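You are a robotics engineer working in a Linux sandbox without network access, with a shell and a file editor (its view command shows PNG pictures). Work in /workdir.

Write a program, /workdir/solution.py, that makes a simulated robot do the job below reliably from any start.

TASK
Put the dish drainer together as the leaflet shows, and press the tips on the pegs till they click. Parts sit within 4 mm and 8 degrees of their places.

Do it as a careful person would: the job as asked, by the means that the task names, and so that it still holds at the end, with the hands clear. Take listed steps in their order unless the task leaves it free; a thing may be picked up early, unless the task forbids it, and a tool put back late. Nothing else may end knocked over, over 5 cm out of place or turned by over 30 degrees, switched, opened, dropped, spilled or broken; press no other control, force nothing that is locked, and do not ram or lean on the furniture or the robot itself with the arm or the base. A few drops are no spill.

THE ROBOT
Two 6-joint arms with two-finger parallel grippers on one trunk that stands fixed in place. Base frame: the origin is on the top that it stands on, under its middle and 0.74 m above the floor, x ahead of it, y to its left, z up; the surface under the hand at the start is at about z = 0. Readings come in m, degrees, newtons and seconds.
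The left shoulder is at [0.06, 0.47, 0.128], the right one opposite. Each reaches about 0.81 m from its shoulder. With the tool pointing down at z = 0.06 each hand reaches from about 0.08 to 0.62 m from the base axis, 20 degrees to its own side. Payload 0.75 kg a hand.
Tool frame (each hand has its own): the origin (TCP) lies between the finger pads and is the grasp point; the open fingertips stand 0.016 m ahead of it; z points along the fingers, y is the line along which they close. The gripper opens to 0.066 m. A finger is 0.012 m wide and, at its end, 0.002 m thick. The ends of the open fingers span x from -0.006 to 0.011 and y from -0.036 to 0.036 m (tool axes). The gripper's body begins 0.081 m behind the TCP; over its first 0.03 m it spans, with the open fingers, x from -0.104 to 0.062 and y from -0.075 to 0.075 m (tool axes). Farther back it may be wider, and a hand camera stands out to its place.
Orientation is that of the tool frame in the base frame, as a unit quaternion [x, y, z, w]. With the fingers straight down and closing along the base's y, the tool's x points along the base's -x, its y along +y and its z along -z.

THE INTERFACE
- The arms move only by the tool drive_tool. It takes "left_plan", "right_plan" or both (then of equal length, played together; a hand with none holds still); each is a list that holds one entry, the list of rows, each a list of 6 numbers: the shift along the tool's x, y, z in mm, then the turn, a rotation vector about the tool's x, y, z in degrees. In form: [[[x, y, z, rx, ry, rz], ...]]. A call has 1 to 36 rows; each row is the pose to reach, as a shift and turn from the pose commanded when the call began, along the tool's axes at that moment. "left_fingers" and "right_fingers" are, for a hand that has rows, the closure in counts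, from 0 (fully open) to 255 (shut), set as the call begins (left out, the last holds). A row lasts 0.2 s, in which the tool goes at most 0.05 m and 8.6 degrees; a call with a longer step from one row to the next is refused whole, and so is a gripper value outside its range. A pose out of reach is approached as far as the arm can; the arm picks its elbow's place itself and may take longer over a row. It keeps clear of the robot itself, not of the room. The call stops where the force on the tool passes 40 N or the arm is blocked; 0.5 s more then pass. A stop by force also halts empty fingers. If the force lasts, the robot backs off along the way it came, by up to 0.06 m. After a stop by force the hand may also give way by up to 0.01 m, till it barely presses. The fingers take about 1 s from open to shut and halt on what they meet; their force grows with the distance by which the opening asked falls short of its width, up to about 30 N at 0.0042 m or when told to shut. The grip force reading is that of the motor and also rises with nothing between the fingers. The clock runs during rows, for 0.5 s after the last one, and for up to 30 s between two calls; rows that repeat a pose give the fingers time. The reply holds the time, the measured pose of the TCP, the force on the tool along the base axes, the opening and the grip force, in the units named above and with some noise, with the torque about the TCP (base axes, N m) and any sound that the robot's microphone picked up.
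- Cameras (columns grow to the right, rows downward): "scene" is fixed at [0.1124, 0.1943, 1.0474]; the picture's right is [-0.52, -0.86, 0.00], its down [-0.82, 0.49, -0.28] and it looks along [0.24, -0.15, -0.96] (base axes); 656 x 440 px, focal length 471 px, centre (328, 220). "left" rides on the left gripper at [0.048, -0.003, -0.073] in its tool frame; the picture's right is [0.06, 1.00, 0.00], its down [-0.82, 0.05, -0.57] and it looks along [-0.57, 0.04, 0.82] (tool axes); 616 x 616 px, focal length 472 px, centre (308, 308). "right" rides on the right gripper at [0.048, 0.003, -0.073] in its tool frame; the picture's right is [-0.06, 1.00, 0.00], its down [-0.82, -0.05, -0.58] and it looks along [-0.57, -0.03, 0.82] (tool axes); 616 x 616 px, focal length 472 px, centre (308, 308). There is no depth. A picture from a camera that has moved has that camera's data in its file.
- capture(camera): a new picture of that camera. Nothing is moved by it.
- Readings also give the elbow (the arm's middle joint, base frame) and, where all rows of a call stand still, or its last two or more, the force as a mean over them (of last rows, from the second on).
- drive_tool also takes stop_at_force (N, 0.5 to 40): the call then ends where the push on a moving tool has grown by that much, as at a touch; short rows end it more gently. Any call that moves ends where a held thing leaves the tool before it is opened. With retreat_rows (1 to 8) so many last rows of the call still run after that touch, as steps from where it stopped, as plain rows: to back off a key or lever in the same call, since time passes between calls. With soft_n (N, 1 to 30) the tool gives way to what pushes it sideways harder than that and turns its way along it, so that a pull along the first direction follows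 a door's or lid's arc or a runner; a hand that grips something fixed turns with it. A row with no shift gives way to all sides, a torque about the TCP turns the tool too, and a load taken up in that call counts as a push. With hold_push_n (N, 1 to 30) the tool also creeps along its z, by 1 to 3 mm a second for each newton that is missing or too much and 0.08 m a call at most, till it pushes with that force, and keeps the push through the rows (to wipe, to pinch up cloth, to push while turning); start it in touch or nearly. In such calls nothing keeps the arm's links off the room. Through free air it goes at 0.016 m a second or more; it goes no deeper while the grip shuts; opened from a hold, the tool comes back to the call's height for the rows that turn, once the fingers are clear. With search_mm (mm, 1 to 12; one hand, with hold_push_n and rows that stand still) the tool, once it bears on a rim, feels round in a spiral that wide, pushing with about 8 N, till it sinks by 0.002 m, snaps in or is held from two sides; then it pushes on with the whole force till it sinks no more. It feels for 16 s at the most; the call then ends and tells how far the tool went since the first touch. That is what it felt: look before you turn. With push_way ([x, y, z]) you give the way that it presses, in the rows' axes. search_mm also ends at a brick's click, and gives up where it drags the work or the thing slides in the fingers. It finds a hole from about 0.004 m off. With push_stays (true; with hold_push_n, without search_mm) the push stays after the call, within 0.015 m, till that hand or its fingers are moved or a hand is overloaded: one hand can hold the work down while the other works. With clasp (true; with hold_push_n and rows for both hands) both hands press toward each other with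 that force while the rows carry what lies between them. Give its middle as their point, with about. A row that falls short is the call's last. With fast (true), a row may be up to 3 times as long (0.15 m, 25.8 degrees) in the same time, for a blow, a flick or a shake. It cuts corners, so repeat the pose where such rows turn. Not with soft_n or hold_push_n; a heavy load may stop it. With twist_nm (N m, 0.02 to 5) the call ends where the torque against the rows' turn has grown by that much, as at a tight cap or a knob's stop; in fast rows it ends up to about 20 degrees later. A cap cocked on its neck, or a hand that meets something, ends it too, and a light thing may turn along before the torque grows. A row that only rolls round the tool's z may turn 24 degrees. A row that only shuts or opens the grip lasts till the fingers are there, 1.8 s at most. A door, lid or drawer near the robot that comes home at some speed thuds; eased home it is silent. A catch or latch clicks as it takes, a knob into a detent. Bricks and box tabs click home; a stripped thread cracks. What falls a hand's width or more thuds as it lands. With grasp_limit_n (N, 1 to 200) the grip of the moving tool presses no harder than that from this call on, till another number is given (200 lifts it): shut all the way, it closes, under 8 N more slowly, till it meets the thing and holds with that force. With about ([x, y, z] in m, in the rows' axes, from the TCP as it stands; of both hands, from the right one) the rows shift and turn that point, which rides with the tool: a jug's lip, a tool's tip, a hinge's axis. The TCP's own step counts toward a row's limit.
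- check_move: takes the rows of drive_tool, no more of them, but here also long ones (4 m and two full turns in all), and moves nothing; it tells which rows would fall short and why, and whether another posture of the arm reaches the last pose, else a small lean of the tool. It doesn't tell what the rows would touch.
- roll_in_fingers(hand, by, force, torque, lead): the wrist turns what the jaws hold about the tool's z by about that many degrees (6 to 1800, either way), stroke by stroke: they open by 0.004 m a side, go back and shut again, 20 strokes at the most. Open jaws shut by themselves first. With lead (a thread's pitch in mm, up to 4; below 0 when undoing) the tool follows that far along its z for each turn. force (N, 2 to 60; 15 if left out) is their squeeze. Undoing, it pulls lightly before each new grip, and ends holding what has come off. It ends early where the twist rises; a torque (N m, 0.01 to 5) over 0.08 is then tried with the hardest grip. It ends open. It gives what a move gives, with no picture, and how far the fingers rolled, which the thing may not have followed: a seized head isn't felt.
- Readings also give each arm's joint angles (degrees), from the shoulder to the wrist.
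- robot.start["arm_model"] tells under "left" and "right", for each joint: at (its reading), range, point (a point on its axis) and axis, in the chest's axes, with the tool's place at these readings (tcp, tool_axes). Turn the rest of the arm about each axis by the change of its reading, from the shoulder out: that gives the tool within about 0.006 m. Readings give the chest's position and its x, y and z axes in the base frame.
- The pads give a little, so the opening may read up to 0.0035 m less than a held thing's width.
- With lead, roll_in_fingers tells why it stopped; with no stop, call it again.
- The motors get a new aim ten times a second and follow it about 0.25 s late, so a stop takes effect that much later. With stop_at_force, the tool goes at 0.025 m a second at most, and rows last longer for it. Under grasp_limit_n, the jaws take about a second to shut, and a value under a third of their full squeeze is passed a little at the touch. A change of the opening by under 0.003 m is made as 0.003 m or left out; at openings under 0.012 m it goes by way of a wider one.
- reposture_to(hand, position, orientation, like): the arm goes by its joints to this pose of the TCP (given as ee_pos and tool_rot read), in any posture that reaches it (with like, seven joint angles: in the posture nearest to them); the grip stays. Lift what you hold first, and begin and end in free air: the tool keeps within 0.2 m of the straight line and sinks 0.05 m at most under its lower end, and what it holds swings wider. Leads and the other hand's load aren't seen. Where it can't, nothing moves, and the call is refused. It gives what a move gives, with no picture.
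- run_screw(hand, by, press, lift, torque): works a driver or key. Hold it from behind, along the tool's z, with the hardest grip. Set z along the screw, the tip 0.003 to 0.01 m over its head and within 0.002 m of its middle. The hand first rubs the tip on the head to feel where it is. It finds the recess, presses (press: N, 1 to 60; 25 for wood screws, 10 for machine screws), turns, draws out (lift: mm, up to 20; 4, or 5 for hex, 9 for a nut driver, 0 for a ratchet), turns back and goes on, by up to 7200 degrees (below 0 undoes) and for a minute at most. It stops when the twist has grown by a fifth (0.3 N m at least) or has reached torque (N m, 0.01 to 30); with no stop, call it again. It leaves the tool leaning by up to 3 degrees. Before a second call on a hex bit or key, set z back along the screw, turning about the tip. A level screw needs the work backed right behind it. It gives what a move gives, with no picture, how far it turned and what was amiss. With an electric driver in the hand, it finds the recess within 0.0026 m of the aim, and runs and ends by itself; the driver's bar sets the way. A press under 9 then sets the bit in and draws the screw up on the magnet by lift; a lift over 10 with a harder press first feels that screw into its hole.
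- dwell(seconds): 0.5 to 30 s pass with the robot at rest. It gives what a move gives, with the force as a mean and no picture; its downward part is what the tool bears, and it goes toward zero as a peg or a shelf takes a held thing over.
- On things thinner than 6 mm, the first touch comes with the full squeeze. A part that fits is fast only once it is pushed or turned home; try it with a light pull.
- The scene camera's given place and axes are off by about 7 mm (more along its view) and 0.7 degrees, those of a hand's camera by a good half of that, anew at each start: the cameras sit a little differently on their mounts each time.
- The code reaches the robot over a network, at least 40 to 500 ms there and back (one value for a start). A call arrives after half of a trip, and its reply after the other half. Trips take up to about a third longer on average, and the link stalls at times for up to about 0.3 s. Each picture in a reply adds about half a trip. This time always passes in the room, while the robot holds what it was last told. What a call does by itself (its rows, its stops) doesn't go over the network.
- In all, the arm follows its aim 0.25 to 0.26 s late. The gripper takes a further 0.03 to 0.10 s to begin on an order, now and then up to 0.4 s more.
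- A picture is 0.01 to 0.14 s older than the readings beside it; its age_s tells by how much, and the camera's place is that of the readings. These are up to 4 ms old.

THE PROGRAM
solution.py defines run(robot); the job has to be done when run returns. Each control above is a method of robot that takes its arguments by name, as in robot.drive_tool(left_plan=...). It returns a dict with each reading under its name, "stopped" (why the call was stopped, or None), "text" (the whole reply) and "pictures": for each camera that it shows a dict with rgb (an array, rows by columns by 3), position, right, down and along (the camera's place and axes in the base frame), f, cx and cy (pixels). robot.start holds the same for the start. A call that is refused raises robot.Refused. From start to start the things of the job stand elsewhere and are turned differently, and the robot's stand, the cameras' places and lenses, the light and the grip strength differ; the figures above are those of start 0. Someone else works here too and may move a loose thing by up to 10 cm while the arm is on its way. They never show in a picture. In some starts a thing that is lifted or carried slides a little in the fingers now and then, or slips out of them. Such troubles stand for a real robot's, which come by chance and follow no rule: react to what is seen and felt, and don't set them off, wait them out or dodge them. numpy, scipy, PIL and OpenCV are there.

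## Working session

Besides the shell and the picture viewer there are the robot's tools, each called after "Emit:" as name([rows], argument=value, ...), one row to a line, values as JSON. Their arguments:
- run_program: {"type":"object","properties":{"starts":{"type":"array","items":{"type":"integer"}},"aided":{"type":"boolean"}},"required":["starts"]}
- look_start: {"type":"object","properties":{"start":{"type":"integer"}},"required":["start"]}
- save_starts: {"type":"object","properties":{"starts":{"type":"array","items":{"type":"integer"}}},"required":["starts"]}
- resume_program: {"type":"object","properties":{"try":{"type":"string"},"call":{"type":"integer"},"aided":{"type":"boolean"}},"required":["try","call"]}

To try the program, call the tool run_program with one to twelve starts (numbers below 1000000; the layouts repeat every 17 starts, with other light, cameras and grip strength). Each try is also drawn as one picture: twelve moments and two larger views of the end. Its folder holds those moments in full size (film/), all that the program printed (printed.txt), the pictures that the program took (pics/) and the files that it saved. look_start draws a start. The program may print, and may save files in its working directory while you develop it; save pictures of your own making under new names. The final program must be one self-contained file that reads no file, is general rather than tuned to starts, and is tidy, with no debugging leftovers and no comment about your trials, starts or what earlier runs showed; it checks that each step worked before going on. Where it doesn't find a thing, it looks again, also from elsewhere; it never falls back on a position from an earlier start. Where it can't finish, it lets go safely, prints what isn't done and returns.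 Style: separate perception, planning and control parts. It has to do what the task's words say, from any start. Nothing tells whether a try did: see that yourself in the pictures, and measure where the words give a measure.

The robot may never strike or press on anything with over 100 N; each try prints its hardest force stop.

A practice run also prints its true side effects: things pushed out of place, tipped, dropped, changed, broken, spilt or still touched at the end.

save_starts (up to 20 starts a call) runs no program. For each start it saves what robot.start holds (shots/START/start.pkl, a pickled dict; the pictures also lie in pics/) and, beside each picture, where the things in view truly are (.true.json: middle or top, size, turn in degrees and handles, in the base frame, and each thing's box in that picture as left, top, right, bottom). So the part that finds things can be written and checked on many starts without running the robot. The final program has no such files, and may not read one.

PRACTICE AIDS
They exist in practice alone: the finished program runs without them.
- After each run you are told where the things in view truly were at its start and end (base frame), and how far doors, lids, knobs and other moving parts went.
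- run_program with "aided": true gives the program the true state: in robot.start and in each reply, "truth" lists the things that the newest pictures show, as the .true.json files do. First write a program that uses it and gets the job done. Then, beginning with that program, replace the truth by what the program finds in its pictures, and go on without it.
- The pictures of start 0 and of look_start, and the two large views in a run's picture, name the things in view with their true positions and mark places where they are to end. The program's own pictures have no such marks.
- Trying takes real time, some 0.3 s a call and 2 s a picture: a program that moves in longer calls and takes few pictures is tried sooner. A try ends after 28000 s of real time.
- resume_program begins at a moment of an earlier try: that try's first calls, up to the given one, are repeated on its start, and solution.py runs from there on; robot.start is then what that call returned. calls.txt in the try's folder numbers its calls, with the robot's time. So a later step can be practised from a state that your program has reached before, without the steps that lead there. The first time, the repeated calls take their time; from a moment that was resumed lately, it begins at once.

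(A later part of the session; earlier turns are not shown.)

```bash
cd /workdir; cat src/c_vision.py src/d_belief.py
```

```text
# ======================================================================================
# Perception 1: matching a shape's edges to one picture.
# ======================================================================================

def sample(image, uv):
    uv = np.asarray(uv, np.float32)
    flat = uv.reshape(-1, 2)
    padded = np.zeros((-(-len(flat) // 1024) * 1024, 2), np.float32)
    padded[:len(flat)] = flat
    values = cv2.remap(image, padded.reshape(-1, 1024, 2), None, cv2.INTER_LINEAR)
    return values.reshape((-1,) + image.shape[2:])[:len(flat)].reshape(uv.shape[:-1] + image.shape[2:])


class Lens:
    """A pinhole camera. up: the room's upward way in its frame; blocked: pixels that the robot fills."""

    def __init__(self, f, centre, blocked, up):
        self.f, self.centre, self.blocked, self.up = f, centre, blocked, up
        self.size = np.array(blocked.shape[::-1])

    def project(self, Q):
        return self.centre + self.f * Q[..., :2] / np.maximum(Q[..., 2:], 1e-3)

    def ray(self, uv):
        uv = np.asarray(uv, float)
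        return np.concatenate([(uv - self.centre) / self.f, np.ones(uv.shape[:-1] + (1,))], -1)

    def frames(self, Q, border=3):
        uv = self.project(Q)
        return (Q[..., 2] > 0.02) & (uv > border).all(-1) & (uv < self.size - 1 - border).all(-1)

    def shows(self, Q):
        inside = self.frames(Q)
        at = np.where(inside[..., None], self.project(Q), 0).astype(int)
        return inside & (self.blocked[at[..., 1], at[..., 0]] == 0)

    def block(self, Q, margin):
        """Marks the pixels of the convex body with the corners Q."""
        if Q[:, 2].min() > 0.004:
            hull = cv2.convexHull(self.project(Q).round().astype(np.int32))
            cv2.fillConvexPoly(self.blocked, hull, 1)
            cv2.polylines(self.blocked, [hull], True, 1, int(2 * margin) + 1)


class Shot(Lens):
    """A picture with its camera, and its colour gradients relative to the local brightness."""

    def __init__(self, picture):
        self.rgb = np.asarray(picture['rgb'])[..., :3]
        self.given = pose(picture['position'], from_axes([picture[key] for key in ('right', 'down', 'along')]))
        super().__init__(picture['f'], np.array([picture['cx'], picture['cy']]) - 0.5,
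                         np.zeros(self.rgb.shape[:2], np.uint8), self.given[2, :3])
        self.smooth = cv2.GaussianBlur(self.rgb.astype(np.float32), (0, 0), 0.8)
        self.gx = cv2.Sobel(self.smooth, cv2.CV_32F, 1, 0) / 8
        self.gy = cv2.Sobel(self.smooth, cv2.CV_32F, 0, 1) / 8
        self.level = cv2.GaussianBlur(self.smooth.mean(2), (0, 0), 1.5) + 25
        slope = np.hypot(self.gx.mean(2), self.gy.mean(2)) / self.level
        self.noise = max(0.004, 1.6 * float(np.median(slope)))
        self.fields = {}

    def firmness(self, slope):
        """How surely a gradient of this size is an edge, from 0 to 1."""
        x = np.maximum(slope - self.noise, 0) / 0.014
        return x / (1 + x)

    def field(self, blur, tint):
        """Blurred edge directions: as doubled angles, so that clutter cancels, and as steps in one colour."""
        key = (round(2 * np.log2(blur)), *tint)
        if key not in self.fields:
            xx, yy, xy = ((a * b).mean(2) for a, b in ((self.gx, self.gx), (self.gy, self.gy), (self.gx, self.gy)))
            gain = self.firmness(np.sqrt(xx + yy) / self.level) / (xx + yy + 1e-9)
            step = np.dstack([self.gx @ tint, self.gy @ tint])
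            size = np.linalg.norm(step, axis=2, keepdims=True) + 1e-9
            field = np.dstack([gain * (xx - yy), gain * 2 * xy, step / size * self.firmness(size / self.level[..., None])])
            field = (field * (self.blocked == 0)[..., None]).astype(np.float32)
            field = (cv2.GaussianBlur(field, (0, 0), blur) - cv2.blur(field, (int(3 * blur) * 2 + 1,) * 2)) * max(1.6, blur)
            self.fields[key] = field / np.maximum(np.linalg.norm(field, axis=2, keepdims=True) / 1.3, 1)
        return self.fields[key]


class Edges:
    """The edge samples of a shape that a picture shows. covers: (shape, pose) of what may hide them."""

    def __init__(self, shot, shape, M, covers=(), most=900, whole=False):
        i, hue, unsigned = shape.edges(M, shot.up)
        Q = apply(M, shape.points[i])
        along = shape.tangents[i] @ M[:3, :3].T * shape.span[i, None]
        length = np.linalg.norm(shot.project(Q + along / 2) - shot.project(Q - along / 2), axis=1)
        keep = np.flatnonzero((Q[:, 2] > 0.02) if whole else shot.shows(Q))
        self.share = len(keep) / max(len(Q), 1)
        spacing = max(2.5, np.minimum(length[keep], 8).sum() / most)
        marks = np.floor(np.cumsum(np.minimum(length[keep], spacing)) / spacing)
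        keep = keep[np.diff(marks, prepend=0) > 0]
        keep = keep[~shape.hides(M, Q[keep])]
        self.share /= max(len(keep), 1)
        for cover, place in covers:
            keep = keep[~cover.hides(place, Q[keep])]
        self.share *= len(keep)
        self.shot, self.M, self.tint = shot, M, shape.tint
        self.points, self.tangents = shape.points[i[keep]], shape.tangents[i[keep]]
        self.hue, self.unsigned = hue[keep].astype(np.float32), unsigned[keep].astype(np.float32)
        self.length = np.clip(length[keep], spacing, max(spacing, 8))

    def __len__(self):
        return len(self.points)

    def linear(self, M):
        """Pixels, unit normals, and the pixels' travel along these for a small motion of the shape."""
        R, Q = M[:3, :3], apply(M, self.points)
        uv = self.shot.project(Q)
        t = unit(self.shot.project(Q + self.tangents @ R.T * 1e-4) - uv)
        n = np.c_[-t[:, 1], t[:, 0]]
        depth = np.maximum(Q[:, 2:], 1e-3)
        push = np.c_[n, -(n * Q[:, :2] / depth).sum(1)] * self.shot.f / depth @ R
        return uv, n, np.c_[push, np.cross(self.points, push)]

    def candidates(self, uv, n, reach):
        """Offsets along the normals of the steps that the picture has there, and their firmness."""
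        shot, s = self.shot, np.arange(-reach - 1, reach + 2)
        t = np.c_[n[:, 1], -n[:, 0]]
        line = uv[:, None] + s[:, None] * n[:, None]
        strip = line + np.array([-1.3, 0, 1.3])[:, None, None, None] * t[:, None]
        gx, gy = sample(shot.gx, strip).mean(0), sample(shot.gy, strip).mean(0)
        across = gx * n[:, None, :1] + gy * n[:, None, 1:]
        aslant = np.abs((gx * t[:, None, :1] + gy * t[:, None, 1:]).mean(2))
        step = (np.maximum((across * self.hue[:, None]).sum(2), 0) + self.unsigned[:, None] * np.abs(across.mean(2)))
        a, b, c = step[:, :-2], step[:, 1:-1], step[:, 2:]
        slope = (b - 0.7 * aslant[:, 1:-1]) / np.maximum(sample(shot.level, line[:, 1:-1]), 25)
        firm = shot.firmness(slope) * ((b >= a) & (b > c)) * (sample(shot.blocked, line[:, 1:-1]) == 0)
        offset = s[1:-1] + np.clip(0.5 * (a - c) / np.minimum(a - 2 * b + c, -1e-6), -0.5, 0.5)
        best = np.argsort(-firm, 1)[:, :max(2, int(reach * 0.7))]
        return np.take_along_axis(offset, best, 1), np.take_along_axis(firm, best, 1)

    def scan(self, poses, blur):
        """The mean edge evidence at each of many poses near the one that these edges were taken at."""
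        _, n, _ = self.linear(self.M)
        sign = np.clip(self.hue @ self.tint / max(self.tint @ self.tint, 1e-9), -1, 1)[:, None]
        facing = np.c_[np.c_[n[:, 0] ** 2 - n[:, 1] ** 2, 2 * n[:, 0] * n[:, 1]] * (1 - 0.7 * np.abs(sign)), sign * n]
        facing = (facing * (self.length / self.length.sum())[:, None]).astype(np.float32)
        lens = np.array([[self.shot.f, 0, self.shot.centre[0]], [0, self.shot.f, self.shot.centre[1]], [0, 0, 1]])
        rows = (lens @ poses[:, :3]).astype(np.float32).transpose(1, 0, 2)
        u, v, depth = rows @ np.c_[self.points, np.ones(len(self))].astype(np.float32).T
        values = cv2.remap(self.shot.field(blur, self.tint), u / depth, v / depth, cv2.INTER_LINEAR)
        return values.reshape(len(poses), -1) @ facing.ravel()


class Match:
    """A fitted pose M. information and pull: what the picture alone says about a small motion from it.

    score: how much of the edges in view was found; seen: their length in pixels; share: how much of
    the shape is in view; strain: the squared distance from the expected pose in standard deviations."""

    def __init__(self, M, information=np.zeros((6, 6)), pull=np.zeros(6), score=0.0, seen=0.0, share=0.0, strain=0.0):
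        self.M, self.information, self.pull = M, information, pull
        self.score, self.seen, self.share, self.strain = score, seen, share, strain


EDGE_RUN = 30.0  # pixels of edge that count as one independent measurement


def refine(shot, shape, start, expected, covariance, covers=(), widths=(4.0, 2.5, 1.5, 0.9, 0.6)):
    """Fits a pose near start, held toward the expected one; matches are soft and narrow step by step."""
    M, stiffness, edges = start, np.linalg.inv(covariance), None
    for k, width in enumerate(widths):
        if k in (0, len(widths) - 2):
            edges = Edges(shot, shape, M, covers, 400 if k < len(widths) - 2 else 900)
        if len(edges) < 8:
            return Match(start)
        uv, n, J = edges.linear(M)
        offsets, firm = edges.candidates(uv, n, int(3 * width + 1.5))
        away, step = step_of(inverse(expected) @ M), np.zeros(6)
        for _ in range(8):
            share = firm ** 2 * np.exp(-0.5 * ((offsets - (J @ step)[:, None]) / width) ** 2)
            total = share.sum(1)
            target = (share * offsets).sum(1) / (total + 1e-12)
            weight = total / (total + 0.12) * edges.length / EDGE_RUN / (0.35 + 0.25 * width) ** 2
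            information = J.T @ (J * weight[:, None])
            step = np.linalg.solve(information + stiffness, J.T @ (weight * target) - stiffness @ away)
        M = M @ motion(step)
    found = (firm * np.exp(-0.5 * ((offsets - (J @ step)[:, None]) / 0.8) ** 2)).max(1)
    away = away + step
    return Match(M, information, J.T @ (weight * (target - J @ step)),
                 float(found @ edges.length / edges.length.sum()), float(edges.length.sum()), edges.share,
                 float(away @ stiffness @ away))


def locate(shot, shape, expected, covariance, covers=(), tries=3):
    """Finds a shape anywhere that the covariance of its expected pose allows."""
    edges = Edges(shot, shape, expected, covers, 160)
    if len(edges) < 8:
        return Match(expected)
    uv, _, J = edges.linear(expected)
    _, _, J_along = Edges.linear(turned_edges(edges, expected), expected)
    root = np.linalg.cholesky(covariance)
    travel = root.T @ (J.T @ J + J_along.T @ J_along) @ root / len(edges)
    sizes, modes = np.linalg.eigh(travel)
    sizes = np.sqrt(np.maximum(sizes, 0))
    starts = [expected]
    if sizes[-1] > 1.5:
        spacing = 2.5
        while np.prod(2 * np.floor(3 * sizes / spacing) + 1) > 9000:
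            spacing *= 1.15
        ticks = [np.arange(-(3 * s // spacing), 3 * s // spacing + 1) * spacing / max(s, 1e-9) for s in sizes]
        grid = np.stack(np.meshgrid(*ticks), -1).reshape(-1, 6)
        grid = grid[(grid ** 2).sum(1) < 14]
        steps = grid @ (root @ modes).T
        moves = np.tile(np.eye(4), (len(steps), 1, 1))
        moves[:, :3, :3], moves[:, :3, 3] = Rotation.from_rotvec(steps[:, 3:]).as_matrix(), steps[:, :3]
        merit = edges.scan(expected @ moves, 1.5 if spacing < 3.5 else 2.5 if spacing < 6 else 4.0)
        merit -= 0.002 * (grid ** 2).sum(1)
        starts = [expected] * (tries > 1)
        for _ in range(tries):
            best = merit.argmax()
            if np.isfinite(merit[best]) and (tries == 1 or grid[best].any()):
                starts.append(expected @ moves[best])
            merit[np.linalg.norm((grid - grid[best]) * sizes, axis=1) < 2.2 * spacing] = -np.inf
    matches = [refine(shot, shape, start, expected, covariance, covers) for start in starts]
    return max(matches, key=lambda m: m.score * min(1.0, m.seen / edges.length.sum()) ** 0.5 - 0.002 * m.strain)


def turned_edges(edges, M):
    """The same samples with tangents at right angles in the picture, to measure travel along the edges."""
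    other = copy.copy(edges)
    other.tangents = unit(np.cross(edges.tangents, edges.points - inverse(M)[:3, 3]))
    return other


# ======================================================================================
# Perception 2: one Kalman filter over the arms' errors, the cameras and all things.
# ======================================================================================

JOINT_DOUBT = np.radians([1.0, 0.6, 1.5, 2.0, 2.0, 2.5])
JOINT_DRIFT = np.radians([0.02, 0.02, 0.02, 0.03, 0.03, 0.03])


class Belief:
    """A tree of uncertain poses. Its roots are the table (None) and the two tools.

    A tool lies where its arm's readings put it once each joint's unknown offset is added."""

    def __init__(self, linkages):
        self.linkages = linkages
        self.P = np.zeros((0, 0))
        self.slot, self.parent, self.local, self.offsets, self.angles = {}, {}, {}, {}, {}
        for side, linkage in linkages.items():
            self.offsets[side], self.angles[side] = np.zeros(6), linkage.solve(linkage.first_tool)
            self.renew(side, np.diag(JOINT_DOUBT ** 2))

    def renew(self, name, covariance):
        if name not in self.slot:
            self.slot[name] = slice(len(self.P), len(self.P) + 6)
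            self.P = np.pad(self.P, (0, 6))
        own = self.slot[name]
        self.P[own] = self.P[:, own] = 0
        self.P[own, own] = covariance

    def put(self, name, parent, local, covariance):
        self.parent[name], self.local[name] = parent, local
        self.renew(name, covariance)

    def loosen(self, name, covariance):
        self.P[self.slot[name], self.slot[name]] += covariance

    def joints(self, side):
        return self.angles[side] + self.offsets[side]

    def pose(self, name):
        if name is None:
            return np.eye(4)
        if name in self.linkages:
            return self.linkages[name].tool(self.joints(name))
        return self.pose(self.parent[name]) @ self.local[name]

    def sensitivity(self, name):
        """How a pose moves, in its own frame, with each of the filter's unknowns."""
        J = np.zeros((6, len(self.P)))
        if name in self.linkages:
            back = adjoint(pose(rotation=self.pose(name)[:3, :3].T))
            J[:, self.slot[name]] = back @ self.linkages[name].jacobian(self.joints(name))
        elif name is not None:
            J = adjoint(inverse(self.local[name])) @ self.sensitivity(self.parent[name])
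            J[:, self.slot[name]] += np.eye(6)
        return J

    def between(self, frame, name):
        M = inverse(self.pose(frame)) @ self.pose(name)
        return M, self.sensitivity(name) - adjoint(inverse(M)) @ self.sensitivity(frame)

    def expect(self, frame, name):
        """The pose of a thing in the frame of another, with its covariance."""
        M, J = self.between(frame, name)
        return M, J @ self.P @ J.T + spread(0.02, 0.005)

    def attach(self, name, parent, turned=np.eye(4)):
        """From now on the thing moves with this parent."""
        M, J = self.between(parent, name)
        change = np.eye(len(self.P))
        change[self.slot[name]] = adjoint(inverse(turned)) @ J
        self.P = change @ self.P @ change.T
        self.parent[name], self.local[name] = parent, M @ turned

    def learn(self, frame, name, match):
        """Takes in a measured pose of a thing in a frame, by an iterated update."""
        total = np.zeros(len(self.P))
        for _ in range(3):
            M, J = self.between(frame, name)
            gain = self.P @ J.T @ np.linalg.inv(np.eye(6) + match.information @ J @ self.P @ J.T)
            wanted = gain @ (match.information @ (step_of(inverse(M) @ match.M) + J @ total) + match.pull)
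            self.shift(wanted - total)
            total = wanted
        self.P = self.P - gain @ match.information @ J @ self.P
        self.P = (self.P + self.P.T) / 2

    def shift(self, steps):
        for name, own in self.slot.items():
            if name in self.linkages:
                self.offsets[name] = self.offsets[name] + steps[own]
            else:
                self.local[name] = self.local[name] @ motion(steps[own])
```

```bash
cd /workdir; cat src/e_world.py src/f_search.py
```

```text
# ======================================================================================
# Perception 3: the world as far as it is known, kept up from readings and pictures.
# ======================================================================================

SIDES = ('left', 'right')
LEAST_SCORE, GOOD_SCORE = 0.22, 0.45
ROUND = ('peg', 'tip')
DEPTHS = {'hoop holder': 24, 'peg holder': 24, 'base': 20, 'cup': 86, 'peg': 10}  # mm that a part sits in each


def other(side):
    return SIDES[1 - SIDES.index(side)]


def body_shape(body):
    return Shape(*[prism.loft() for prism in body.prisms])


def finger_shape(side):
    sections = np.vstack([FINGER[:1] * [1, 0, 0, 0, 0], FINGER + [0, -1.5, 1.5, -0.5, 1.5]])
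    return Shape(Loft(finger_rings(0, side, sections)[::-1], pitch=50))


ROBOT_SHAPES = {body: body_shape(body) for body in (UPPER_ARM, FOREARM, PALM, SHOULDER_STAND, TRUNK)}
FINGER_SHAPES = {side: finger_shape(side) for side in (1, -1)}


class World:
    """kinds: what each named thing is. lost: the things whose place isn't known, with all that sits in them."""

    def __init__(self, robot):
        start = robot.start
        chest = pose(start['chest position'], from_axes(start['chest axes']))
        self.linkages = {side: Linkage(start['arm_model'][side], chest) for side in SIDES}
        self.belief = Belief(self.linkages)
        self.kinds, self.gaps, self.mounts, self.lenses = {}, {}, {}, {}
        for side in SIDES:
            shot = Shot(start['pictures'][side])
            self.gaps[side], self.lenses[side] = start[f'{side}_finger_gap'], (shot.f, shot.centre, shot.blocked.shape)
            self.mounts[side] = inverse(self.linkages[side].first_tool) @ shot.given
            self.belief.put(f'{side} camera', side, self.mounts[side], spread(2.8, 0.45))
        self.belief.put('scene camera', None, Shot(start['pictures']['scene']).given, spread((6, 6, 12), 0.7))
        self.claims, self.clicks = {side: [] for side in SIDES}, 0
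        self.take_stock()

    def take_stock(self):
        for kind in ('base', 'leaflet', 'hoop holder', 'peg holder', 'cup'):
            self.add(kind, kind, None, np.eye(4), flat_spread(30, 10))
        for k in range(len(HOLDER_PEGS)):
            self.add(f'tip {k + 1}', 'tip', None, np.eye(4), flat_spread(30, 0))
        self.lost, self.ever_found = set(self.kinds), set()
        for k, x in enumerate(HOLDER_HOOPS):
            self.add(f'hoop {k + 1}', 'tall hoop', 'hoop holder', pose((x * MM, 0, HOLDER_Z * MM)), spread(0.4, (0.3, 1.2, 0.3)))
        for k, x in enumerate(HOLDER_PEGS):
            self.add(f'peg {k + 1}', 'peg', 'peg holder', pose((x * MM, 0, HOLDER_Z * MM)), spread(0.4, (1, 1, 0.01)))
        self.add('divider', 'divider', 'peg holder', pose((HOLDER_DIVIDER * MM, 0, HOLDER_Z * MM)),
                 spread((1.5, 0.5, 0.5), (1.5, 0.5, 0.5)))

    def listen(self, reply):
        self.clicks += any('heard' in line and ('snap' in line or 'click' in line) for line in reply['text'].split('\n'))

    def read(self, reply):
        self.listen(reply)
        for side in SIDES:
            T = pose(reply[f'{side}_ee_pos'], Rotation.from_quat(reply[f'{side}_tool_rot']).as_matrix())
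            self.note_tool(side, T)
            self.gaps[side] = reply[f'{side}_finger_gap']

    def note_tool(self, side, T):
        q = self.linkages[side].solve(T)
        travel = np.abs(q - self.belief.angles[side]).max()
        self.belief.loosen(side, np.diag(JOINT_DRIFT ** 2) * travel)
        self.belief.angles[side] = q

    def add(self, name, kind, parent, local, covariance):
        self.kinds[name] = kind
        self.belief.put(name, parent, local, covariance)

    def chain(self, name):
        """The thing after all that it sits in."""
        return self.chain(self.belief.parent[name]) + [name] if name in self.kinds else []

    def depth(self, name):
        return DEPTHS.get(self.kinds.get(self.belief.parent[name]), 0) * MM

    def lose(self, name):
        self.belief.attach(name, None)
        self.lost.add(name)
        self.ever_found.add(name)

    def known(self):
        return [name for name in self.kinds if self.lost.isdisjoint(self.chain(name))]

    def children(self, parent):
        return [name for name in self.kinds if self.belief.parent[name] == parent]

    def pose(self, name):
        return self.belief.pose(name)

    def shape(self, name):
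        kind, parent = self.kinds[name], self.belief.parent[name]
        if kind == 'tip' and parent in SIDES:
            return tip_shape(float(np.clip(round(self.gaps[parent] / MM + 0.8, 1), 16, TIP_WIDTH)))
        return SHAPES[kind]

    def load(self, side):
        return next(iter(self.children(side)), None)

    def arm_bodies(self, side, q):
        frames = self.linkages[side].frames(q)
        return [(UPPER_ARM, frames[1]), (FOREARM, frames[2]), (PALM, frames[-1] @ Linkage.FLANGE)]

    def fixed_bodies(self):
        return [(TRUNK, np.eye(4))] + [(SHOULDER_STAND, pose(linkage.shoulder)) for linkage in self.linkages.values()]

    def arm_shapes(self, side):
        fingers = [(FINGER_SHAPES[s], self.pose(side) @ pose((0, s * self.gaps[side] / 2, 0))) for s in (1, -1)]
        return fingers + [(ROBOT_SHAPES[body], T) for body, T in self.arm_bodies(side, self.belief.joints(side))]

    def robot_shapes(self, camera):
        arms = [item for side in SIDES if side != camera for item in self.arm_shapes(side)]
        return arms + [(ROBOT_SHAPES[body], T) for body, T in self.fixed_bodies()]

    def covers(self, camera, name=None):
        """All that may hide the named thing from a camera, as shapes with their poses in the room."""
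        things = [(SHAPES[self.kinds[thing]], self.pose(thing)) for thing in self.known() if thing != name]
        return things + self.robot_shapes(camera)

    def block_fingers(self, lens, side):
        mount, doubt = self.belief.expect(side, f'{side} camera')
        margin = 4 + 1.5 * lens.f * np.sqrt(np.diag(doubt)[:3].max()) / 0.09
        for s in (1, -1):
            rings = apply(inverse(mount), finger_rings(self.gaps[side], s) * MM)
            for k in range(len(rings) - 1):
                lens.block(rings[k:k + 2].reshape(-1, 3), margin)

    def develop(self, camera, picture):
        """Makes a picture the current one: the belief's 'picture' is then its camera's frame."""
        shot = Shot(picture)
        shot.camera = camera
        if camera in SIDES:
            self.note_tool(camera, shot.given @ inverse(self.mounts[camera]))
            self.block_fingers(shot, camera)
        self.belief.put('picture', f'{camera} camera', np.eye(4), spread(0.3, 0.06))
        if camera not in SIDES:
            back = inverse(self.pose('picture'))
            for shape, T in self.robot_shapes(camera):
                for loft in shape.lofts:
                    shot.block(apply(back @ T, loft.vertices), 5)
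        return shot

    def covers_in(self, shot, name=None):
        back = inverse(self.pose('picture'))
        return [(shape, back @ T) for shape, T in self.covers(shot.camera, name)]

    def match(self, shot, name, slack=0.0):
        M, covariance = self.belief.expect('picture', name)
        return locate(shot, self.shape(name), M, covariance + slack, self.covers_in(shot, name))

    def freedom(self, name):
        """For each of its axes, whether a turn about it makes any difference to a thing."""
        return np.array([1, 1, 0.002 if self.kinds[name] in ROUND else 1])

    def slack(self, name):
        """How far a thing may have shifted unnoticed, for where it is."""
        parent, turning = self.belief.parent[name], self.freedom(name)
        if parent in SIDES:
            return spread(3, 6 * turning, inverse(self.belief.local[name])[:3, 3])
        if parent is None and lean_of(self.pose(name)) < 1:
            return flat_spread(6, 3 * turning[2])
        return spread(1.5 if parent else 4, 2.5 * turning)

    def play(self, name, parent):
        """How far a part that was just let go may be from its seat."""
        if parent is None:
            return spread(3, 4 * self.freedom(name))
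        return spread((0.8, 0.8, 0.5) if name in ('cup', 'divider') else 0.4, 1.8 * self.freedom(name), (0, 0, 0.01))

    def misfit(self, name, local):
        """How far a part is from a pose on its parent: its middle in m, and in degrees."""
        T, middle = inverse(local) @ self.belief.local[name], SHAPES[self.kinds[name]].middle
        twist = 0 if self.kinds[name] in ROUND else abs((yaw_of(T) + 90) % 180 - 90)
        return np.linalg.norm(apply(T, middle) - middle), np.hypot(lean_of(T), twist)

    def see(self, shot, name, least=LEAST_SCORE):
        """Measures a thing where it is expected, or near. Gives its score: 0 if it isn't there, None if out of view."""
        match = self.match(shot, name)
        if match.seen < 60 or match.share < 0.12:
            return None
        if match.score < GOOD_SCORE or match.strain > 18:
            wider = self.match(shot, name, self.slack(name))
            gain = wider.score - match.score + (0.08 if match.strain > 18 else 0)
            if gain > 0.06 and wider.score > least + 0.05 and wider.strain < 25 and wider.seen >= 60:
                self.belief.loosen(name, self.slack(name))
                match = wider
        if match.score < least or match.strain > 30:
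            return 0.0 if match.share > 0.35 else None
        self.belief.learn('picture', name, match)
        return match.score

    def see_chain(self, shot, name, least=LEAST_SCORE):
        """Measures what a thing sits in, then the thing."""
        return [self.see(shot, thing, least) for thing in self.chain(name)][-1]

    def choose_way_round(self, shot, name):
        """Of a thing that looks much the same from both ends, takes the way round that fits better."""
        before = self.match(shot, name).score
        self.belief.attach(name, None, spin('z', 180))
        if self.match(shot, name).score < before:
            self.belief.attach(name, None, spin('z', 180))

    def tallness(self, shot, hoop):
        """How much better a hoop fits as a tall one than as a low one."""
        M, covariance = self.belief.expect('picture', hoop)
        covers = self.covers_in(shot, hoop)
        tall, low = (locate(shot, SHAPES[kind], M, covariance, covers).score for kind in ('tall hoop', 'low hoop'))
        return tall - low


# ======================================================================================
# Perception 4: searching a picture for things whose place isn't known.
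# ======================================================================================

WORK_AREA = np.array([[0.02, -0.62], [0.78, 0.6]])
HINT_SCORE = 0.32
GRAIN = {'leaflet': 0.014, 'base': 0.011, 'hoop holder': 0.008, 'peg holder': 0.008, 'cup': 0.0045,
         'tall hoop': 0.005, 'low hoop': 0.005, 'divider': 0.006, 'peg': 0.004, 'tip': 0.004}


class Rest:
    """A way for a thing to rest on a level face, and the yaws (degrees) that then look different."""

    def __init__(self, kind, tilt=np.eye(4), yaws=(0, 360)):
        shape = SHAPES[kind]
        self.kind, self.pose = kind, raised(tilt, -apply(tilt, shape.vertices)[:, 2].min())
        self.middle = apply(self.pose, shape.middle)
        self.yaw_step = 1.3 * GRAIN[kind] / shape.reach * (yaws[1] > yaws[0])
        self.yaws = np.arange(*np.radians(yaws), self.yaw_step) if self.yaw_step else np.zeros(1)

    def at(self, places, yaws):
        """Poses with the middle at each of the places, for each of the yaws."""
        T = np.repeat(about(2, yaws) @ pose(-self.middle) @ self.pose, len(places), 0)
        T[:, :3, 3] += np.tile(places, (len(yaws), 1))
        return T


STANDING = {'leaflet': Rest('leaflet', yaws=(-135, -45)), 'base': Rest('base'), 'peg holder': Rest('peg holder'),
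            'hoop holder': Rest('hoop holder', yaws=(0, 180)), 'cup': Rest('cup', yaws=(0, 180)),
            'tip': Rest('tip', yaws=(0, 0))}


def grid_over(area, step, z):
    x, y = np.meshgrid(*[np.arange(low, high, step) for low, high in area.T])
    return np.c_[x.ravel(), y.ravel(), np.full(x.size, z)]


def in_plain_view(world, shot, points):
    Q = apply(inverse(world.pose('picture')), points)
    shown = shot.shows(Q)
    for shape, M in world.covers_in(shot):
        shown[shown] = ~shape.hides(M, Q[shown])
    return shown


def sweep(world, shot, rest, places, most):
    """The likeliest poses of a thing that rests in a given way, with its middle at one of the places."""
    shape, back, grain = SHAPES[rest.kind], inverse(world.pose('picture')), GRAIN[rest.kind]
    sectors = np.array_split(rest.yaws, int(np.ceil(np.ptp(rest.yaws) / 0.5)) or 1)
    tiles = np.unique(np.floor(unit(apply(back, places))[:, :2] / 0.25), axis=0, return_inverse=True)[1].ravel()
    merits, poses = [np.zeros(0)], [np.zeros((0, 4, 4))]
    for near in (places[tiles == tile] for tile in np.unique(tiles)):
        for sector in sectors:
            M = back @ rest.at(near.mean(0, keepdims=True), sector.mean(keepdims=True))[0]
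            edges = Edges(shot, shape, M, most=70, whole=True)
            if len(edges) >= 6:
                T = rest.at(near, sector)
                merit = edges.scan(back @ T, max(1.3, grain * shot.f / apply(M, shape.middle)[2]))
                best = np.argsort(-merit)[:60]
                merits.append(merit[best])
                poses.append(T[best])
    merits, poses, chosen = np.concatenate(merits), np.concatenate(poses), []
    corners = poses[:, :3, :3] @ shape.vertices[::len(shape.vertices) // 8].T + poses[:, :3, 3:]
    while len(chosen) < most and len(merits) and np.isfinite(merits.max()):
        best = merits.argmax()
        chosen.append(poses[best])
        merits[np.linalg.norm(corners - corners[best], axis=1).max(1) < 4 * grain] = -np.inf
    return chosen


def sightings(world, shot, rest, area=WORK_AREA, most=8):
    """(match, pose in the room) for the likeliest places of a thing in a picture, the best first."""
    shape, grain, back = SHAPES[rest.kind], GRAIN[rest.kind], inverse(world.pose('picture'))
    places = grid_over(area, 1.3 * grain, rest.middle[2])
    if shape.reach > 0.15:
        places = places[shot.frames(apply(back, places))]
    else:
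        places = places[in_plain_view(world, shot, places)]
    if not len(places):
        return []
    doubt = np.sqrt(np.diag(world.belief.expect(None, 'picture')[1]))
    tilt, depth = np.degrees(doubt[3:].max()), doubt[:3].max() / MM
    near = spread((grain / MM * 0.8, grain / MM * 0.8, depth + 0.3), (tilt, tilt, np.degrees(0.6 * rest.yaw_step) + 0.01))
    covers, found = world.covers_in(shot), []
    for T in sweep(world, shot, rest, places, most):
        about_middle = adjoint(pose(shape.middle, T[:3, :3].T))
        found.append((locate(shot, shape, back @ T, about_middle @ near @ about_middle.T, covers, 1), T))
    return sorted(found, key=lambda item: -item[0].score * min(1.0, item[0].share / 0.6))


def overlaps(world, kind, T):
    """Whether a thing at this pose would take the room of a known one."""
    balls = BODIES[kind].balls()
    return any(BODIES[world.kinds[name]].gaps(moved(inverse(world.pose(name)) @ T, balls)).min() < -0.005
               for name in world.known())


def spot(world, shot, name, ruled_out=()):
    """Searches a picture for a lost thing, and puts it where it is likeliest. True if there is such a place."""
    kind, before = world.kinds[name], world.pose(name)
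    for match, T in sightings(world, shot, STANDING[kind]):
        if match.score < HINT_SCORE or match.share < 0.35 or overlaps(world, kind, T):
            continue
        if any(np.linalg.norm(T[:3, 3] - place) < 0.03 for place in ruled_out):
            continue
        world.add(name, kind, None, T, flat_spread(30, 0 if kind in ROUND else 10))
        world.belief.learn('picture', name, match)
        if kind == 'hoop holder' and T[:3, 0] @ before[:3, 0] < 0:
            world.belief.attach(name, None, spin('z', 180))
        world.lost.remove(name)
        return True
    return False
```

```bash
cd /workdir; cat src/g_planner.py src/h_grasps.py src/i_arm.py
```

```text
# ======================================================================================
# Planning 1: room for the arm, routes through free air and places to look from.
# ======================================================================================

PALM_BALLS, FOREARM_BALLS, UPPER_ARM_BALLS = PALM.balls(), FOREARM.balls(), UPPER_ARM.balls()
JOINT_REACH = np.array([0.55, 0.55, 0.5, 0.3, 0.3, 0.11])  # metres that the hand goes for each radian, at most
FREE_AIR = 0.025
UNSEEN = {'leaflet': UNSEEN_LEAFLET, **dict.fromkeys(('base', 'hoop holder', 'peg holder', 'cup'), UNSEEN_PARTS)}


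def hand_body(gap):
    y = gap / 2 / MM
    return Body(Prism((-8, -y - 10, -10), (16, y + 10, 16)), Prism((-21, -y - 29, -74), (29, y + 29, -10)))


def stride(a, b):
    return np.linalg.norm((b - a) * JOINT_REACH, axis=-1)


class Planner:
    def __init__(self, world, side):
        self.world, self.side, self.linkage = world, side, world.linkages[side]
        self.random = np.random.default_rng(SIDES.index(side))

    def obstacles(self, without=None):
        """Bodies with their poses: the room, where lost things may stand, and the things that no hand holds."""
        world = self.world
        unseen = {UNSEEN[world.kinds[name]] for name in world.lost if world.kinds[name] in UNSEEN}
        return [(body, np.eye(4)) for body in (BEYOND_TABLE, *unseen)] + [
            (BODIES[world.kinds[name]], world.pose(name)) for name in world.known()
            if name != without and world.belief.parent[name] not in SIDES]

    def other_arm(self):
        """The other arm with its hand and load, as it stands and in the postures that it has claimed."""
        world, side = self.world, other(self.side)
        bodies, load = [], world.load(side)
        for q in [world.belief.joints(side), *world.claims[side]]:
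            tool = world.linkages[side].tool(q)
            bodies += world.arm_bodies(side, q) + [(hand_body(world.gaps[side]), tool)]
            if load:
                bodies.append((BODIES[world.kinds[load]], tool @ world.belief.local[load]))
        return bodies

    def load_balls(self):
        name = self.world.load(self.side)
        if name is None:
            return np.zeros((0, 4))
        body = BODIES[self.world.kinds[name]]
        return moved(self.world.belief.local[name], Prism(body.low / MM, body.high / MM).balls(0.005))

    def clearance(self, q, obstacles, gap=None, load=np.zeros((0, 4)), robot=()):
        """The least gap between this arm and anything else, for each row of joint angles.

        The robot's own parts count as nearer than they are, since it keeps its distance from itself."""
        frames = self.linkage.frames(q)
        tool = frames[-1] @ Linkage.FLANGE
        fingers = finger_balls(self.world.gaps[self.side] if gap is None else gap)
        bulk = moved(tool, np.vstack([PALM_BALLS, fingers[::9], load]))
        balls = np.concatenate([moved(tool, np.vstack([fingers, PALM_BALLS + [0, 0, 0, 0.004], load])),
                                moved(frames[2], FOREARM_BALLS)], 1)
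        least = (balls[..., 2] - balls[..., 3]).min(1)
        for body, T in obstacles:
            least = np.minimum(least, body.gaps(moved(inverse(T), balls)).min(1))
        for body, T in robot:
            least = np.minimum(least, body.gaps(moved(inverse(T), balls), 0.09).min(1) - 0.02)
        for body, T in self.world.fixed_bodies():
            least = np.minimum(least, body.gaps(moved(inverse(T), bulk), 0.08).min(1) - 0.01)
        least = np.minimum(least, UPPER_ARM.gaps(moved(np.linalg.inv(frames[1]), bulk)).min(1))
        far_from_wrist = np.linalg.norm(bulk[0, :, :3] - frames[2][0, :3, 3], axis=1) > 0.095
        folded = FOREARM.gaps(moved(np.linalg.inv(frames[2]), bulk[:, far_from_wrist])).min(1)
        return np.minimum(least, np.where(folded < 0.008, folded - 0.008, 1.0))

    def route(self, goal, heed_other=True):
        """Corners of a way by the joints from where the arm is to the goal, or None."""
        start = self.world.belief.joints(self.side)
        obstacles, load, robot = self.obstacles(), self.load_balls(), self.other_arm() if heed_other else ()
        ends = self.clearance(np.array([start, goal]), obstacles, None, load, robot)
        if ends[1] < -0.008:
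            return None

        def is_free(corners):
            legs = [np.linspace(a, b, int(stride(a, b) / 0.014) + 2) for a, b in zip(corners, corners[1:])]
            q = np.vstack(legs)
            gone = np.r_[0, np.cumsum(stride(q[:-1], q[1:]))]
            needed = np.minimum(FREE_AIR, np.minimum(ends[0] + 0.15 * gone, ends[1] + 0.15 * (gone[-1] - gone))) - 0.002
            return all((self.clearance(q[k::4], obstacles, None, load, robot) > needed[k::4]).all()
                       for k in range(min(4, len(q))))

        def lifted(q, degrees):
            return np.clip(q - np.radians([0, degrees, 0, 0, 0, 0]), *self.linkage.limits.T)

        def higher(q, height):
            p = self.linkage.solve(raised(self.linkage.tool(q), height))
            return p if self.linkage.room(p) > 0 and np.abs(p - q).max() < 1 else lifted(q, np.degrees(height / 0.55))
        heights = (0, 0.04, 0.09, 0.16)
        ways = [[start] + [higher(start, a)] * (a > 0) + [higher(goal, b)] * (b > 0) + [goal]
                for a in heights for b in heights]
        ways.sort(key=lambda way: sum(map(stride, way, way[1:])))
        for _ in range(60):
            a, b = higher(start, self.random.uniform(0, 0.12)), higher(goal, self.random.uniform(0, 0.12))
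            detour = a + (b - a) * self.random.uniform(0, 1, 6) + self.random.normal([0, -0.35, 0.2, 0, 0, 0], 0.3)
            if self.linkage.room(detour) > 0:
                ways.append([start, a, detour, b, goal])
        return next((way[1:] for way in ways if is_free(way)), None)

    def view_postures(self, target, distances, elevations, count=2500):
        """Joint angles from which the camera has a point in the clear upper part of its picture."""
        azimuth, roll = self.random.uniform(-np.pi, np.pi, (2, count))
        elevation = np.radians(self.random.uniform(*elevations, count))
        aim = about(2, azimuth) @ about(1, np.pi / 2 + elevation) @ about(2, roll)
        aim[:, :3, 3] = target - aim[:, :3, 2] * self.random.uniform(*distances, (count, 1))
        pitch = -9 if self.world.gaps[self.side] > 0.05 else -21
        tool = aim @ spin('x', pitch) @ inverse(self.world.belief.local[f'{self.side} camera'])
        q = self.linkage.solve(tool)
        return q[self.linkage.room(q) > np.radians(6)]

    def free_postures(self, q, most, heed_other=True):
        """Of many postures, the nearest ones that stand in free air."""
        q = q[np.argsort(stride(self.world.belief.joints(self.side), q))]
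        obstacles, robot, free = self.obstacles(), self.other_arm() if heed_other else (), []
        for k in range(0, len(q), 80):
            batch = q[k:k + 80]
            free.extend(batch[self.clearance(batch, obstacles, None, self.load_balls(), robot) > FREE_AIR + 0.005])
            if len(free) >= most:
                break
        return free[:most]

    def views_of(self, name, doubt, distances=(0.17, 0.3), elevations=(25, 75), heed_other=True):
        """Postures for measuring a thing whose pose has this covariance, the most telling first."""
        world, side = self.world, self.side
        shape, T = SHAPES[world.kinds[name]], world.pose(name)
        f, centre, size = world.lenses[side]
        lens = Lens(f, centre, np.zeros(size, np.uint8), UP)
        world.block_fingers(lens, side)
        q = self.view_postures(apply(T, shape.middle), distances, elevations)
        q = self.free_postures(q, 60, heed_other)
        here, covers, rated = world.belief.joints(side), world.covers(side, name), []
        for posture in q[:8] + q[8::5]:
            back = inverse(self.linkage.tool(posture) @ world.belief.local[f'{side} camera'])
            lens.up = back[:3, 2]
            edges = Edges(lens, shape, back @ T, [(cover, back @ place) for cover, place in covers], 120)
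            if len(edges) >= 8:
                J = edges.linear(back @ T)[2]
                left = np.linalg.inv(np.linalg.inv(doubt) + J.T @ (J * edges.length[:, None]) / EDGE_RUN)
                error = np.sqrt(np.diag(left) @ np.r_[1, 1, 0.3, np.full(3, 0.04 ** 2)])
                rated.append((np.log(error) + 0.5 * stride(here, posture), posture))
        return [posture for _, posture in sorted(rated, key=lambda item: item[0])]


# ======================================================================================
# Planning 2: how to hold a part so that it can be taken where it is and put where it belongs.
# ======================================================================================

FINGERS_DOWN = pose(rotation=np.diag([-1.0, 1.0, -1.0]))
BACK_OFF = 0.05   # the hand comes in along its fingers from this far
HOVER = 0.016     # a part is carried in and out this far over the rim that it has to clear


class Grasp:
    """A tool pose in a part's frame: the pads meet at the point (mm), depth ahead of the TCP."""

    def __init__(self, point, width, yaw=0.0, pitch=0.0, roll=0.0, depth=8.0, cost=0.0):
        self.point, self.width = np.array(point) * MM, width * MM
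        self.tool = (pose(self.point) @ spin('z', yaw) @ FINGERS_DOWN @ spin('x', roll) @ spin('y', pitch)
                     @ pose((-PAD_X, 0, -depth * MM)))
        self.cost = cost + (pitch / 40) ** 2 + (roll / 35) ** 2
        self.wide, self.ajar = min(FULL_GAP, self.width + 18 * MM), self.width + 8 * MM


def hoop_grasps(height):
    leans = np.arange(-50, 51, 12.5)
    return [Grasp((0, 0, height - 3), 6, 90, pitch, roll, 7) for pitch in leans for roll in leans]


PITCHES = np.arange(-70, 71, 10)
GRASPS = {
    'tall hoop': hoop_grasps(108), 'low hoop': hoop_grasps(71),
    'peg': [Grasp((0, 0, 92), 15, 0, pitch, depth=9) for pitch in PITCHES],
    'tip': [Grasp((0, 0, 13), 20, 0, pitch, depth=10) for pitch in PITCHES],
    'cup': [Grasp((0, 0, 74), 52, 90, pitch) for pitch in PITCHES]
           + [Grasp((0, 38.5, 80), 3, yaw, pitch, cost=1.5) for pitch in PITCHES for yaw in (0, 180)],
    'divider': [Grasp((0, 0, 101), 4, 0, pitch) for pitch in PITCHES]
               + [Grasp((0, 0, 97), 44.5, 90, pitch, depth=10, cost=1.5) for pitch in PITCHES],
}
SYMMETRIES = {kind: about(2, np.radians(np.arange(0, 360, 15 if kind in ('peg', 'tip') else 180))) for kind in GRASPS}


class Seat:
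    """A place for a part: its pose on a parent (None: the table) and how deep it goes in."""

    def __init__(self, parent, local, depth_mm):
        self.parent, self.local, self.depth = parent, local, depth_mm * MM

    def pose(self, world):
        return world.pose(self.parent) @ self.local


class Transfer:
    """One hand's way to take a part that it can then seat. turned: the part's turn in itself under the grasp."""

    def __init__(self, cost, side, name, grasp, turned, seat):
        self.cost, self.side, self.name, self.grasp, self.turned, self.seat = cost, side, name, grasp, turned, seat


class Stance:
    """Rates the tool poses at one end of a transfer, for each grasp and each turn of the part in itself."""

    def __init__(self, planner, name, grasps, T, depth, taking):
        kind = planner.world.kinds[name]
        self.planner, self.grasps, self.turns, self.taking = planner, grasps, SYMMETRIES[kind], taking
        self.obstacles, self.part = planner.obstacles(without=name), [(BODIES[kind], T)]
        tools = T @ self.turns[None] @ np.array([grasp.tool for grasp in grasps])[:, None]
        self.q = planner.linkage.solve(np.stack(stations(tools, depth), 2))
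        room = np.degrees(planner.linkage.room(self.q).min(2))
        smooth = np.abs(self.q - self.q[:, :, :1]).max((2, 3)) < 0.9
        twist = 0.1 * self.q[:, :, 0, 3] ** 2 + 0.03 * self.q[:, :, 0, 5] ** 2
        self.bound = np.where((room > 2) & smooth, (np.maximum(22 - room, 0) / 12) ** 2 + twist, np.inf)

    def best(self, g):
        """The least cost of a grasp here, and the turn that gives it."""
        order = np.argsort(self.bound[g])[:12]
        order = order[np.isfinite(self.bound[g, order])]
        if not len(order):
            return np.inf, None
        q, gap = self.q[g, order], self.grasps[g].wide if self.taking else self.grasps[g].ajar
        gaps = self.planner.clearance(q.reshape(-1, 6), self.obstacles, gap).reshape(len(order), -1).min(1)
        fits = self.planner.clearance(q[:, 0], self.part, gap) > 0
        cost = self.bound[g, order] + (np.maximum(0.012 - gaps, 0) / 0.006) ** 2
        cost = np.where(fits & (gaps > 0.001), cost, np.inf)
        return cost.min(), self.turns[order[cost.argmin()]]


def stations(tool, depth):
    """Poses on the two ways to and from a grasp: straight up with the part, and along the fingers without it."""
    return ([raised(tool, height) for height in np.linspace(0, depth + HOVER, 4)]
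            + [tool @ pose((0, 0, -back)) for back in np.linspace(0, BACK_OFF, 4)[1:]])


def plan_transfer(planner, name, start, depth, seat, limit=np.inf):
    """The best transfer of a part that stands at start, depth deep in something; None if none beats the limit."""
    grasps = GRASPS[planner.world.kinds[name]]
    source = Stance(planner, name, grasps, start, depth, True)
    target = Stance(planner, name, grasps, seat.pose(planner.world), seat.depth, False)
    own = np.array([grasp.cost for grasp in grasps])
    bounds, best = own + source.bound.min(1) + target.bound.min(1), None
    for g in np.argsort(bounds):
        if bounds[g] >= limit:
            break
        cost = own[g] + target.best(g)[0]
        if cost + source.bound[g].min() < limit:
            more, turned = source.best(g)
            if cost + more < limit:
                limit = cost + more
                best = Transfer(limit, planner.side, name, grasps[g], turned, seat)
    return best


def plan_seating(planner, grasp, seat):
    """The cost and the best turn in itself for seating the part as it really lies in the hand."""
    name, held = planner.world.load(planner.side), copy.copy(grasp)
    held.tool = inverse(planner.world.belief.local[name])
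    stance = Stance(planner, name, [held], seat.pose(planner.world), seat.depth, False)
    stance.bound += stride(planner.world.belief.joints(planner.side), stance.q[:, :, 3])
    return stance.best(0)


# ======================================================================================
# Control 1: one arm. Postures are true joint angles; offsets, sag and friction are made up for here.
# ======================================================================================

FRICTION = np.radians([0.28, 0.6, 0.43, 0.12, 0.13, 0.25])  # how far each joint trails its aim
STIFFNESS = np.array([80.0, 265.0, 270.0, 35.0, 70.0, 15.0])  # N m for each radian
# How far each joint sags under the upper arm, the forearm and the hand when these stand out level.
SAG = np.radians([[0, 0, 0], [0.9, 0.55, 0], [0, 0.63, 0.1], [0, 0, 0.6], [0, 0, 0.3], [0, 0, 0]])
EMPTY_GAP = 1.2 * MM


class Failed(Exception):
    """A step didn't work out; the message says what was seen or felt."""


class Arm:
    """aim: the commanded joint angles. bias: how far they lie from the readings, beyond sag and friction."""

    def __init__(self, robot, world, side):
        self.robot, self.world, self.side = robot, world, side
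        self.linkage, self.planner = world.linkages[side], Planner(world, side)
        self.reply, self.bias = robot.start, np.zeros(6)
        self.lose_aim()

    @property
    def joints(self):
        return self.world.belief.joints(self.side)

    @property
    def tool(self):
        return self.world.pose(self.side)

    @property
    def gap(self):
        return self.world.gaps[self.side]

    @property
    def force(self):
        return np.linalg.norm(self.reply[f'{self.side}_force'])

    def lose_aim(self):
        self.aim, self.aim_is_sure = self.world.belief.angles[self.side].copy(), False

    def call(self, control, **arguments):
        try:
            self.reply = control(**arguments)
        except self.robot.Refused as refusal:
            raise Failed(f'the {self.side} arm refused a move: {refusal}') from None
        self.world.read(self.reply)
        if self.reply['stopped'] or 'out of reach' in self.reply['text']:
            self.lose_aim()
            raise Failed(f'the {self.side} arm stopped: {self.reply["stopped"] or "out of reach"}')

    def restate_aim(self):
        """Rows count from the commanded pose, which no reading gives; this sets it outright."""
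        T = self.linkage.tool(self.aim)
        self.call(self.robot.reposture_to, hand=self.side, position=T[:3, 3].tolist(),
                  orientation=Rotation.from_matrix(T[:3, :3]).as_quat().tolist(),
                  like=list(self.reply[f'{self.side}_joint angles']))
        self.aim_is_sure = True

    def send(self, aims, **options):
        """Takes the command through these joint angles, with rows in between where a step is too long."""
        fine = [self.aim]
        for aim in aims:
            step = step_of(inverse(self.linkage.tool(fine[-1])) @ self.linkage.tool(aim))
            count = int(max(np.linalg.norm(step[:3]) / 0.042, np.linalg.norm(step[3:]) / np.radians(7.2))) + 1
            fine.extend(np.linspace(fine[-1], aim, count + 1)[1:])
        for k in range(1, len(fine), 20):
            back = inverse(self.linkage.tool(self.aim))
            steps = np.array([step_of(back @ T) for T in self.linkage.tool(np.array(fine[k:k + 20]))])
            rows = np.c_[steps[:, :3] / MM, np.degrees(steps[:, 3:])].round(3).tolist()
            self.aim = fine[k:k + 20][-1]
            self.call(self.robot.drive_tool, **{f'{self.side}_plan': [rows]}, **options)

    def aim_for(self, q):
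        frames = self.linkage.frames(q)
        levers = np.cross(UP, [frames[k][:3, 0] for k in (1, 2, 5)])
        sag = (SAG * (levers @ self.linkage.jacobian(q)[3:]).T).sum(1)
        return q - self.world.belief.offsets[self.side] - sag + self.bias

    def follow(self, path, touching=False, force=np.zeros(3)):
        """Goes through postures, one for each row, with a force (base axes) on what the tool touches."""
        start, way, aims = self.joints, np.zeros(6), []
        wind = self.linkage.jacobian(start)[:3].T @ force / STIFFNESS
        for last, q in zip([start, *path], path):
            way = np.clip(way + (q - last) / np.radians(0.04), -1, 1)
            aims.append(self.aim_for(q) + wind + FRICTION * way)
        self.send(aims + aims[-1:])
        MOVES.append((self.side, touching, len(path), start, np.array(path[-1]), self.joints, way, aims[-1] - FRICTION * way - path[-1] + self.world.belief.offsets[self.side], self.world.load(self.side)))  # dev
        if not touching:
            self.bias += (0.25 if self.aim_is_sure else 0.7) * (np.abs(way) == 1) * (path[-1] - self.joints)

    def leg(self, a, b, pace):
        """Rows from one posture to another by the joints, easing in and out."""
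        T = self.linkage.tool(np.linspace(a, b, 21))
        length = np.linalg.norm(np.diff(T[:, :3, 3], axis=0), axis=1).max() * 20
        angle = np.linalg.norm(turn_vector(T[1:, :3, :3] @ T[:-1, :3, :3].transpose(0, 2, 1)), axis=1).max() * 20
        cruise = max(length / 0.036, angle / np.radians(6.6), 1e-6) / pace
        count = int(np.ceil(cruise)) + (2 if cruise > 2 else 0)
        speed = np.minimum(1, np.minimum(np.arange(count) + 1, count - np.arange(count)) / 2)
        return list(a + (b - a) * (np.cumsum(speed) / speed.sum())[:, None])

    def travel(self, corners):
        corners, pace = [self.joints, *corners], 0.8 if self.world.load(self.side) else 1.0
        self.follow([q for a, b in zip(corners, corners[1:]) for q in self.leg(a, b, pace)])
        if not self.aim_is_sure:
            self.aim, self.bias = self.aim_for(corners[-1]) - self.bias, np.zeros(6)
            self.restate_aim()

    def line(self, start, goal, step):
        """Postures along the straight line between two poses of the tool."""
        change = step_of(inverse(start) @ goal)
        count = int(np.ceil(max(np.linalg.norm(change[:3]) / step, np.linalg.norm(change[3:]) / np.radians(3), 1e-6)))
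        return list(self.linkage.solve(np.array([start @ motion(change * (k + 1) / count) for k in range(count)])))

    def slide(self, goal, step=0.01, touching=False):
        self.follow(self.line(self.tool, goal, step), touching)

    def retreat(self, pose_at):
        """Goes along a straight way, given by its poses from 0 to 1, as far as the nearest free air."""
        q = self.linkage.solve(np.array([pose_at(share) for share in np.linspace(0, 1.5, 10)]))
        q = q[:max(1, np.argmin(np.r_[self.linkage.room(q) > 0, False]))]
        gaps = self.planner.clearance(q, self.planner.obstacles(), None, self.planner.load_balls())
        best = np.argmax(np.minimum(gaps, 0.014))
        if best:
            self.slide(self.linkage.tool(q[best]), 0.008, touching=True)

    def miss(self, goal, point=(0, 0, 0)):
        return apply(self.tool, point) - apply(goal, point)

    def settle(self, goal, tolerance, point=(0, 0, 0), tries=5):
        """Corrects until a point that rides with the tool is where the goal pose has it."""
        for _ in range(tries):
            twist = turn_vector(goal[:3, :3] @ self.tool[:3, :3].T)
            if np.linalg.norm(self.miss(goal, point) * [1, 1, 0.6]) < tolerance and np.linalg.norm(twist) < 0.015:
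                return
            change = self.linkage.solve(goal) - self.joints
            change[np.abs(change) * JOINT_REACH < 0.35 * tolerance] = 0
            self.follow([self.joints + change])

    def push(self, goal, force):
        """Holds the tool at a pose with this force (base axes) on what it touches."""
        q = self.linkage.solve(goal)
        wind = self.linkage.jacobian(q)[:3].T @ force / STIFFNESS
        self.send([self.aim_for(q) + wind + FRICTION * np.tanh(wind / FRICTION)] * 2)

    def set_gap(self, gap):
        counts = int(np.clip(round(255 * (1 - gap / FULL_GAP)), 0, 255))
        self.send([self.aim] * 2, **{f'{self.side}_fingers': counts})
```

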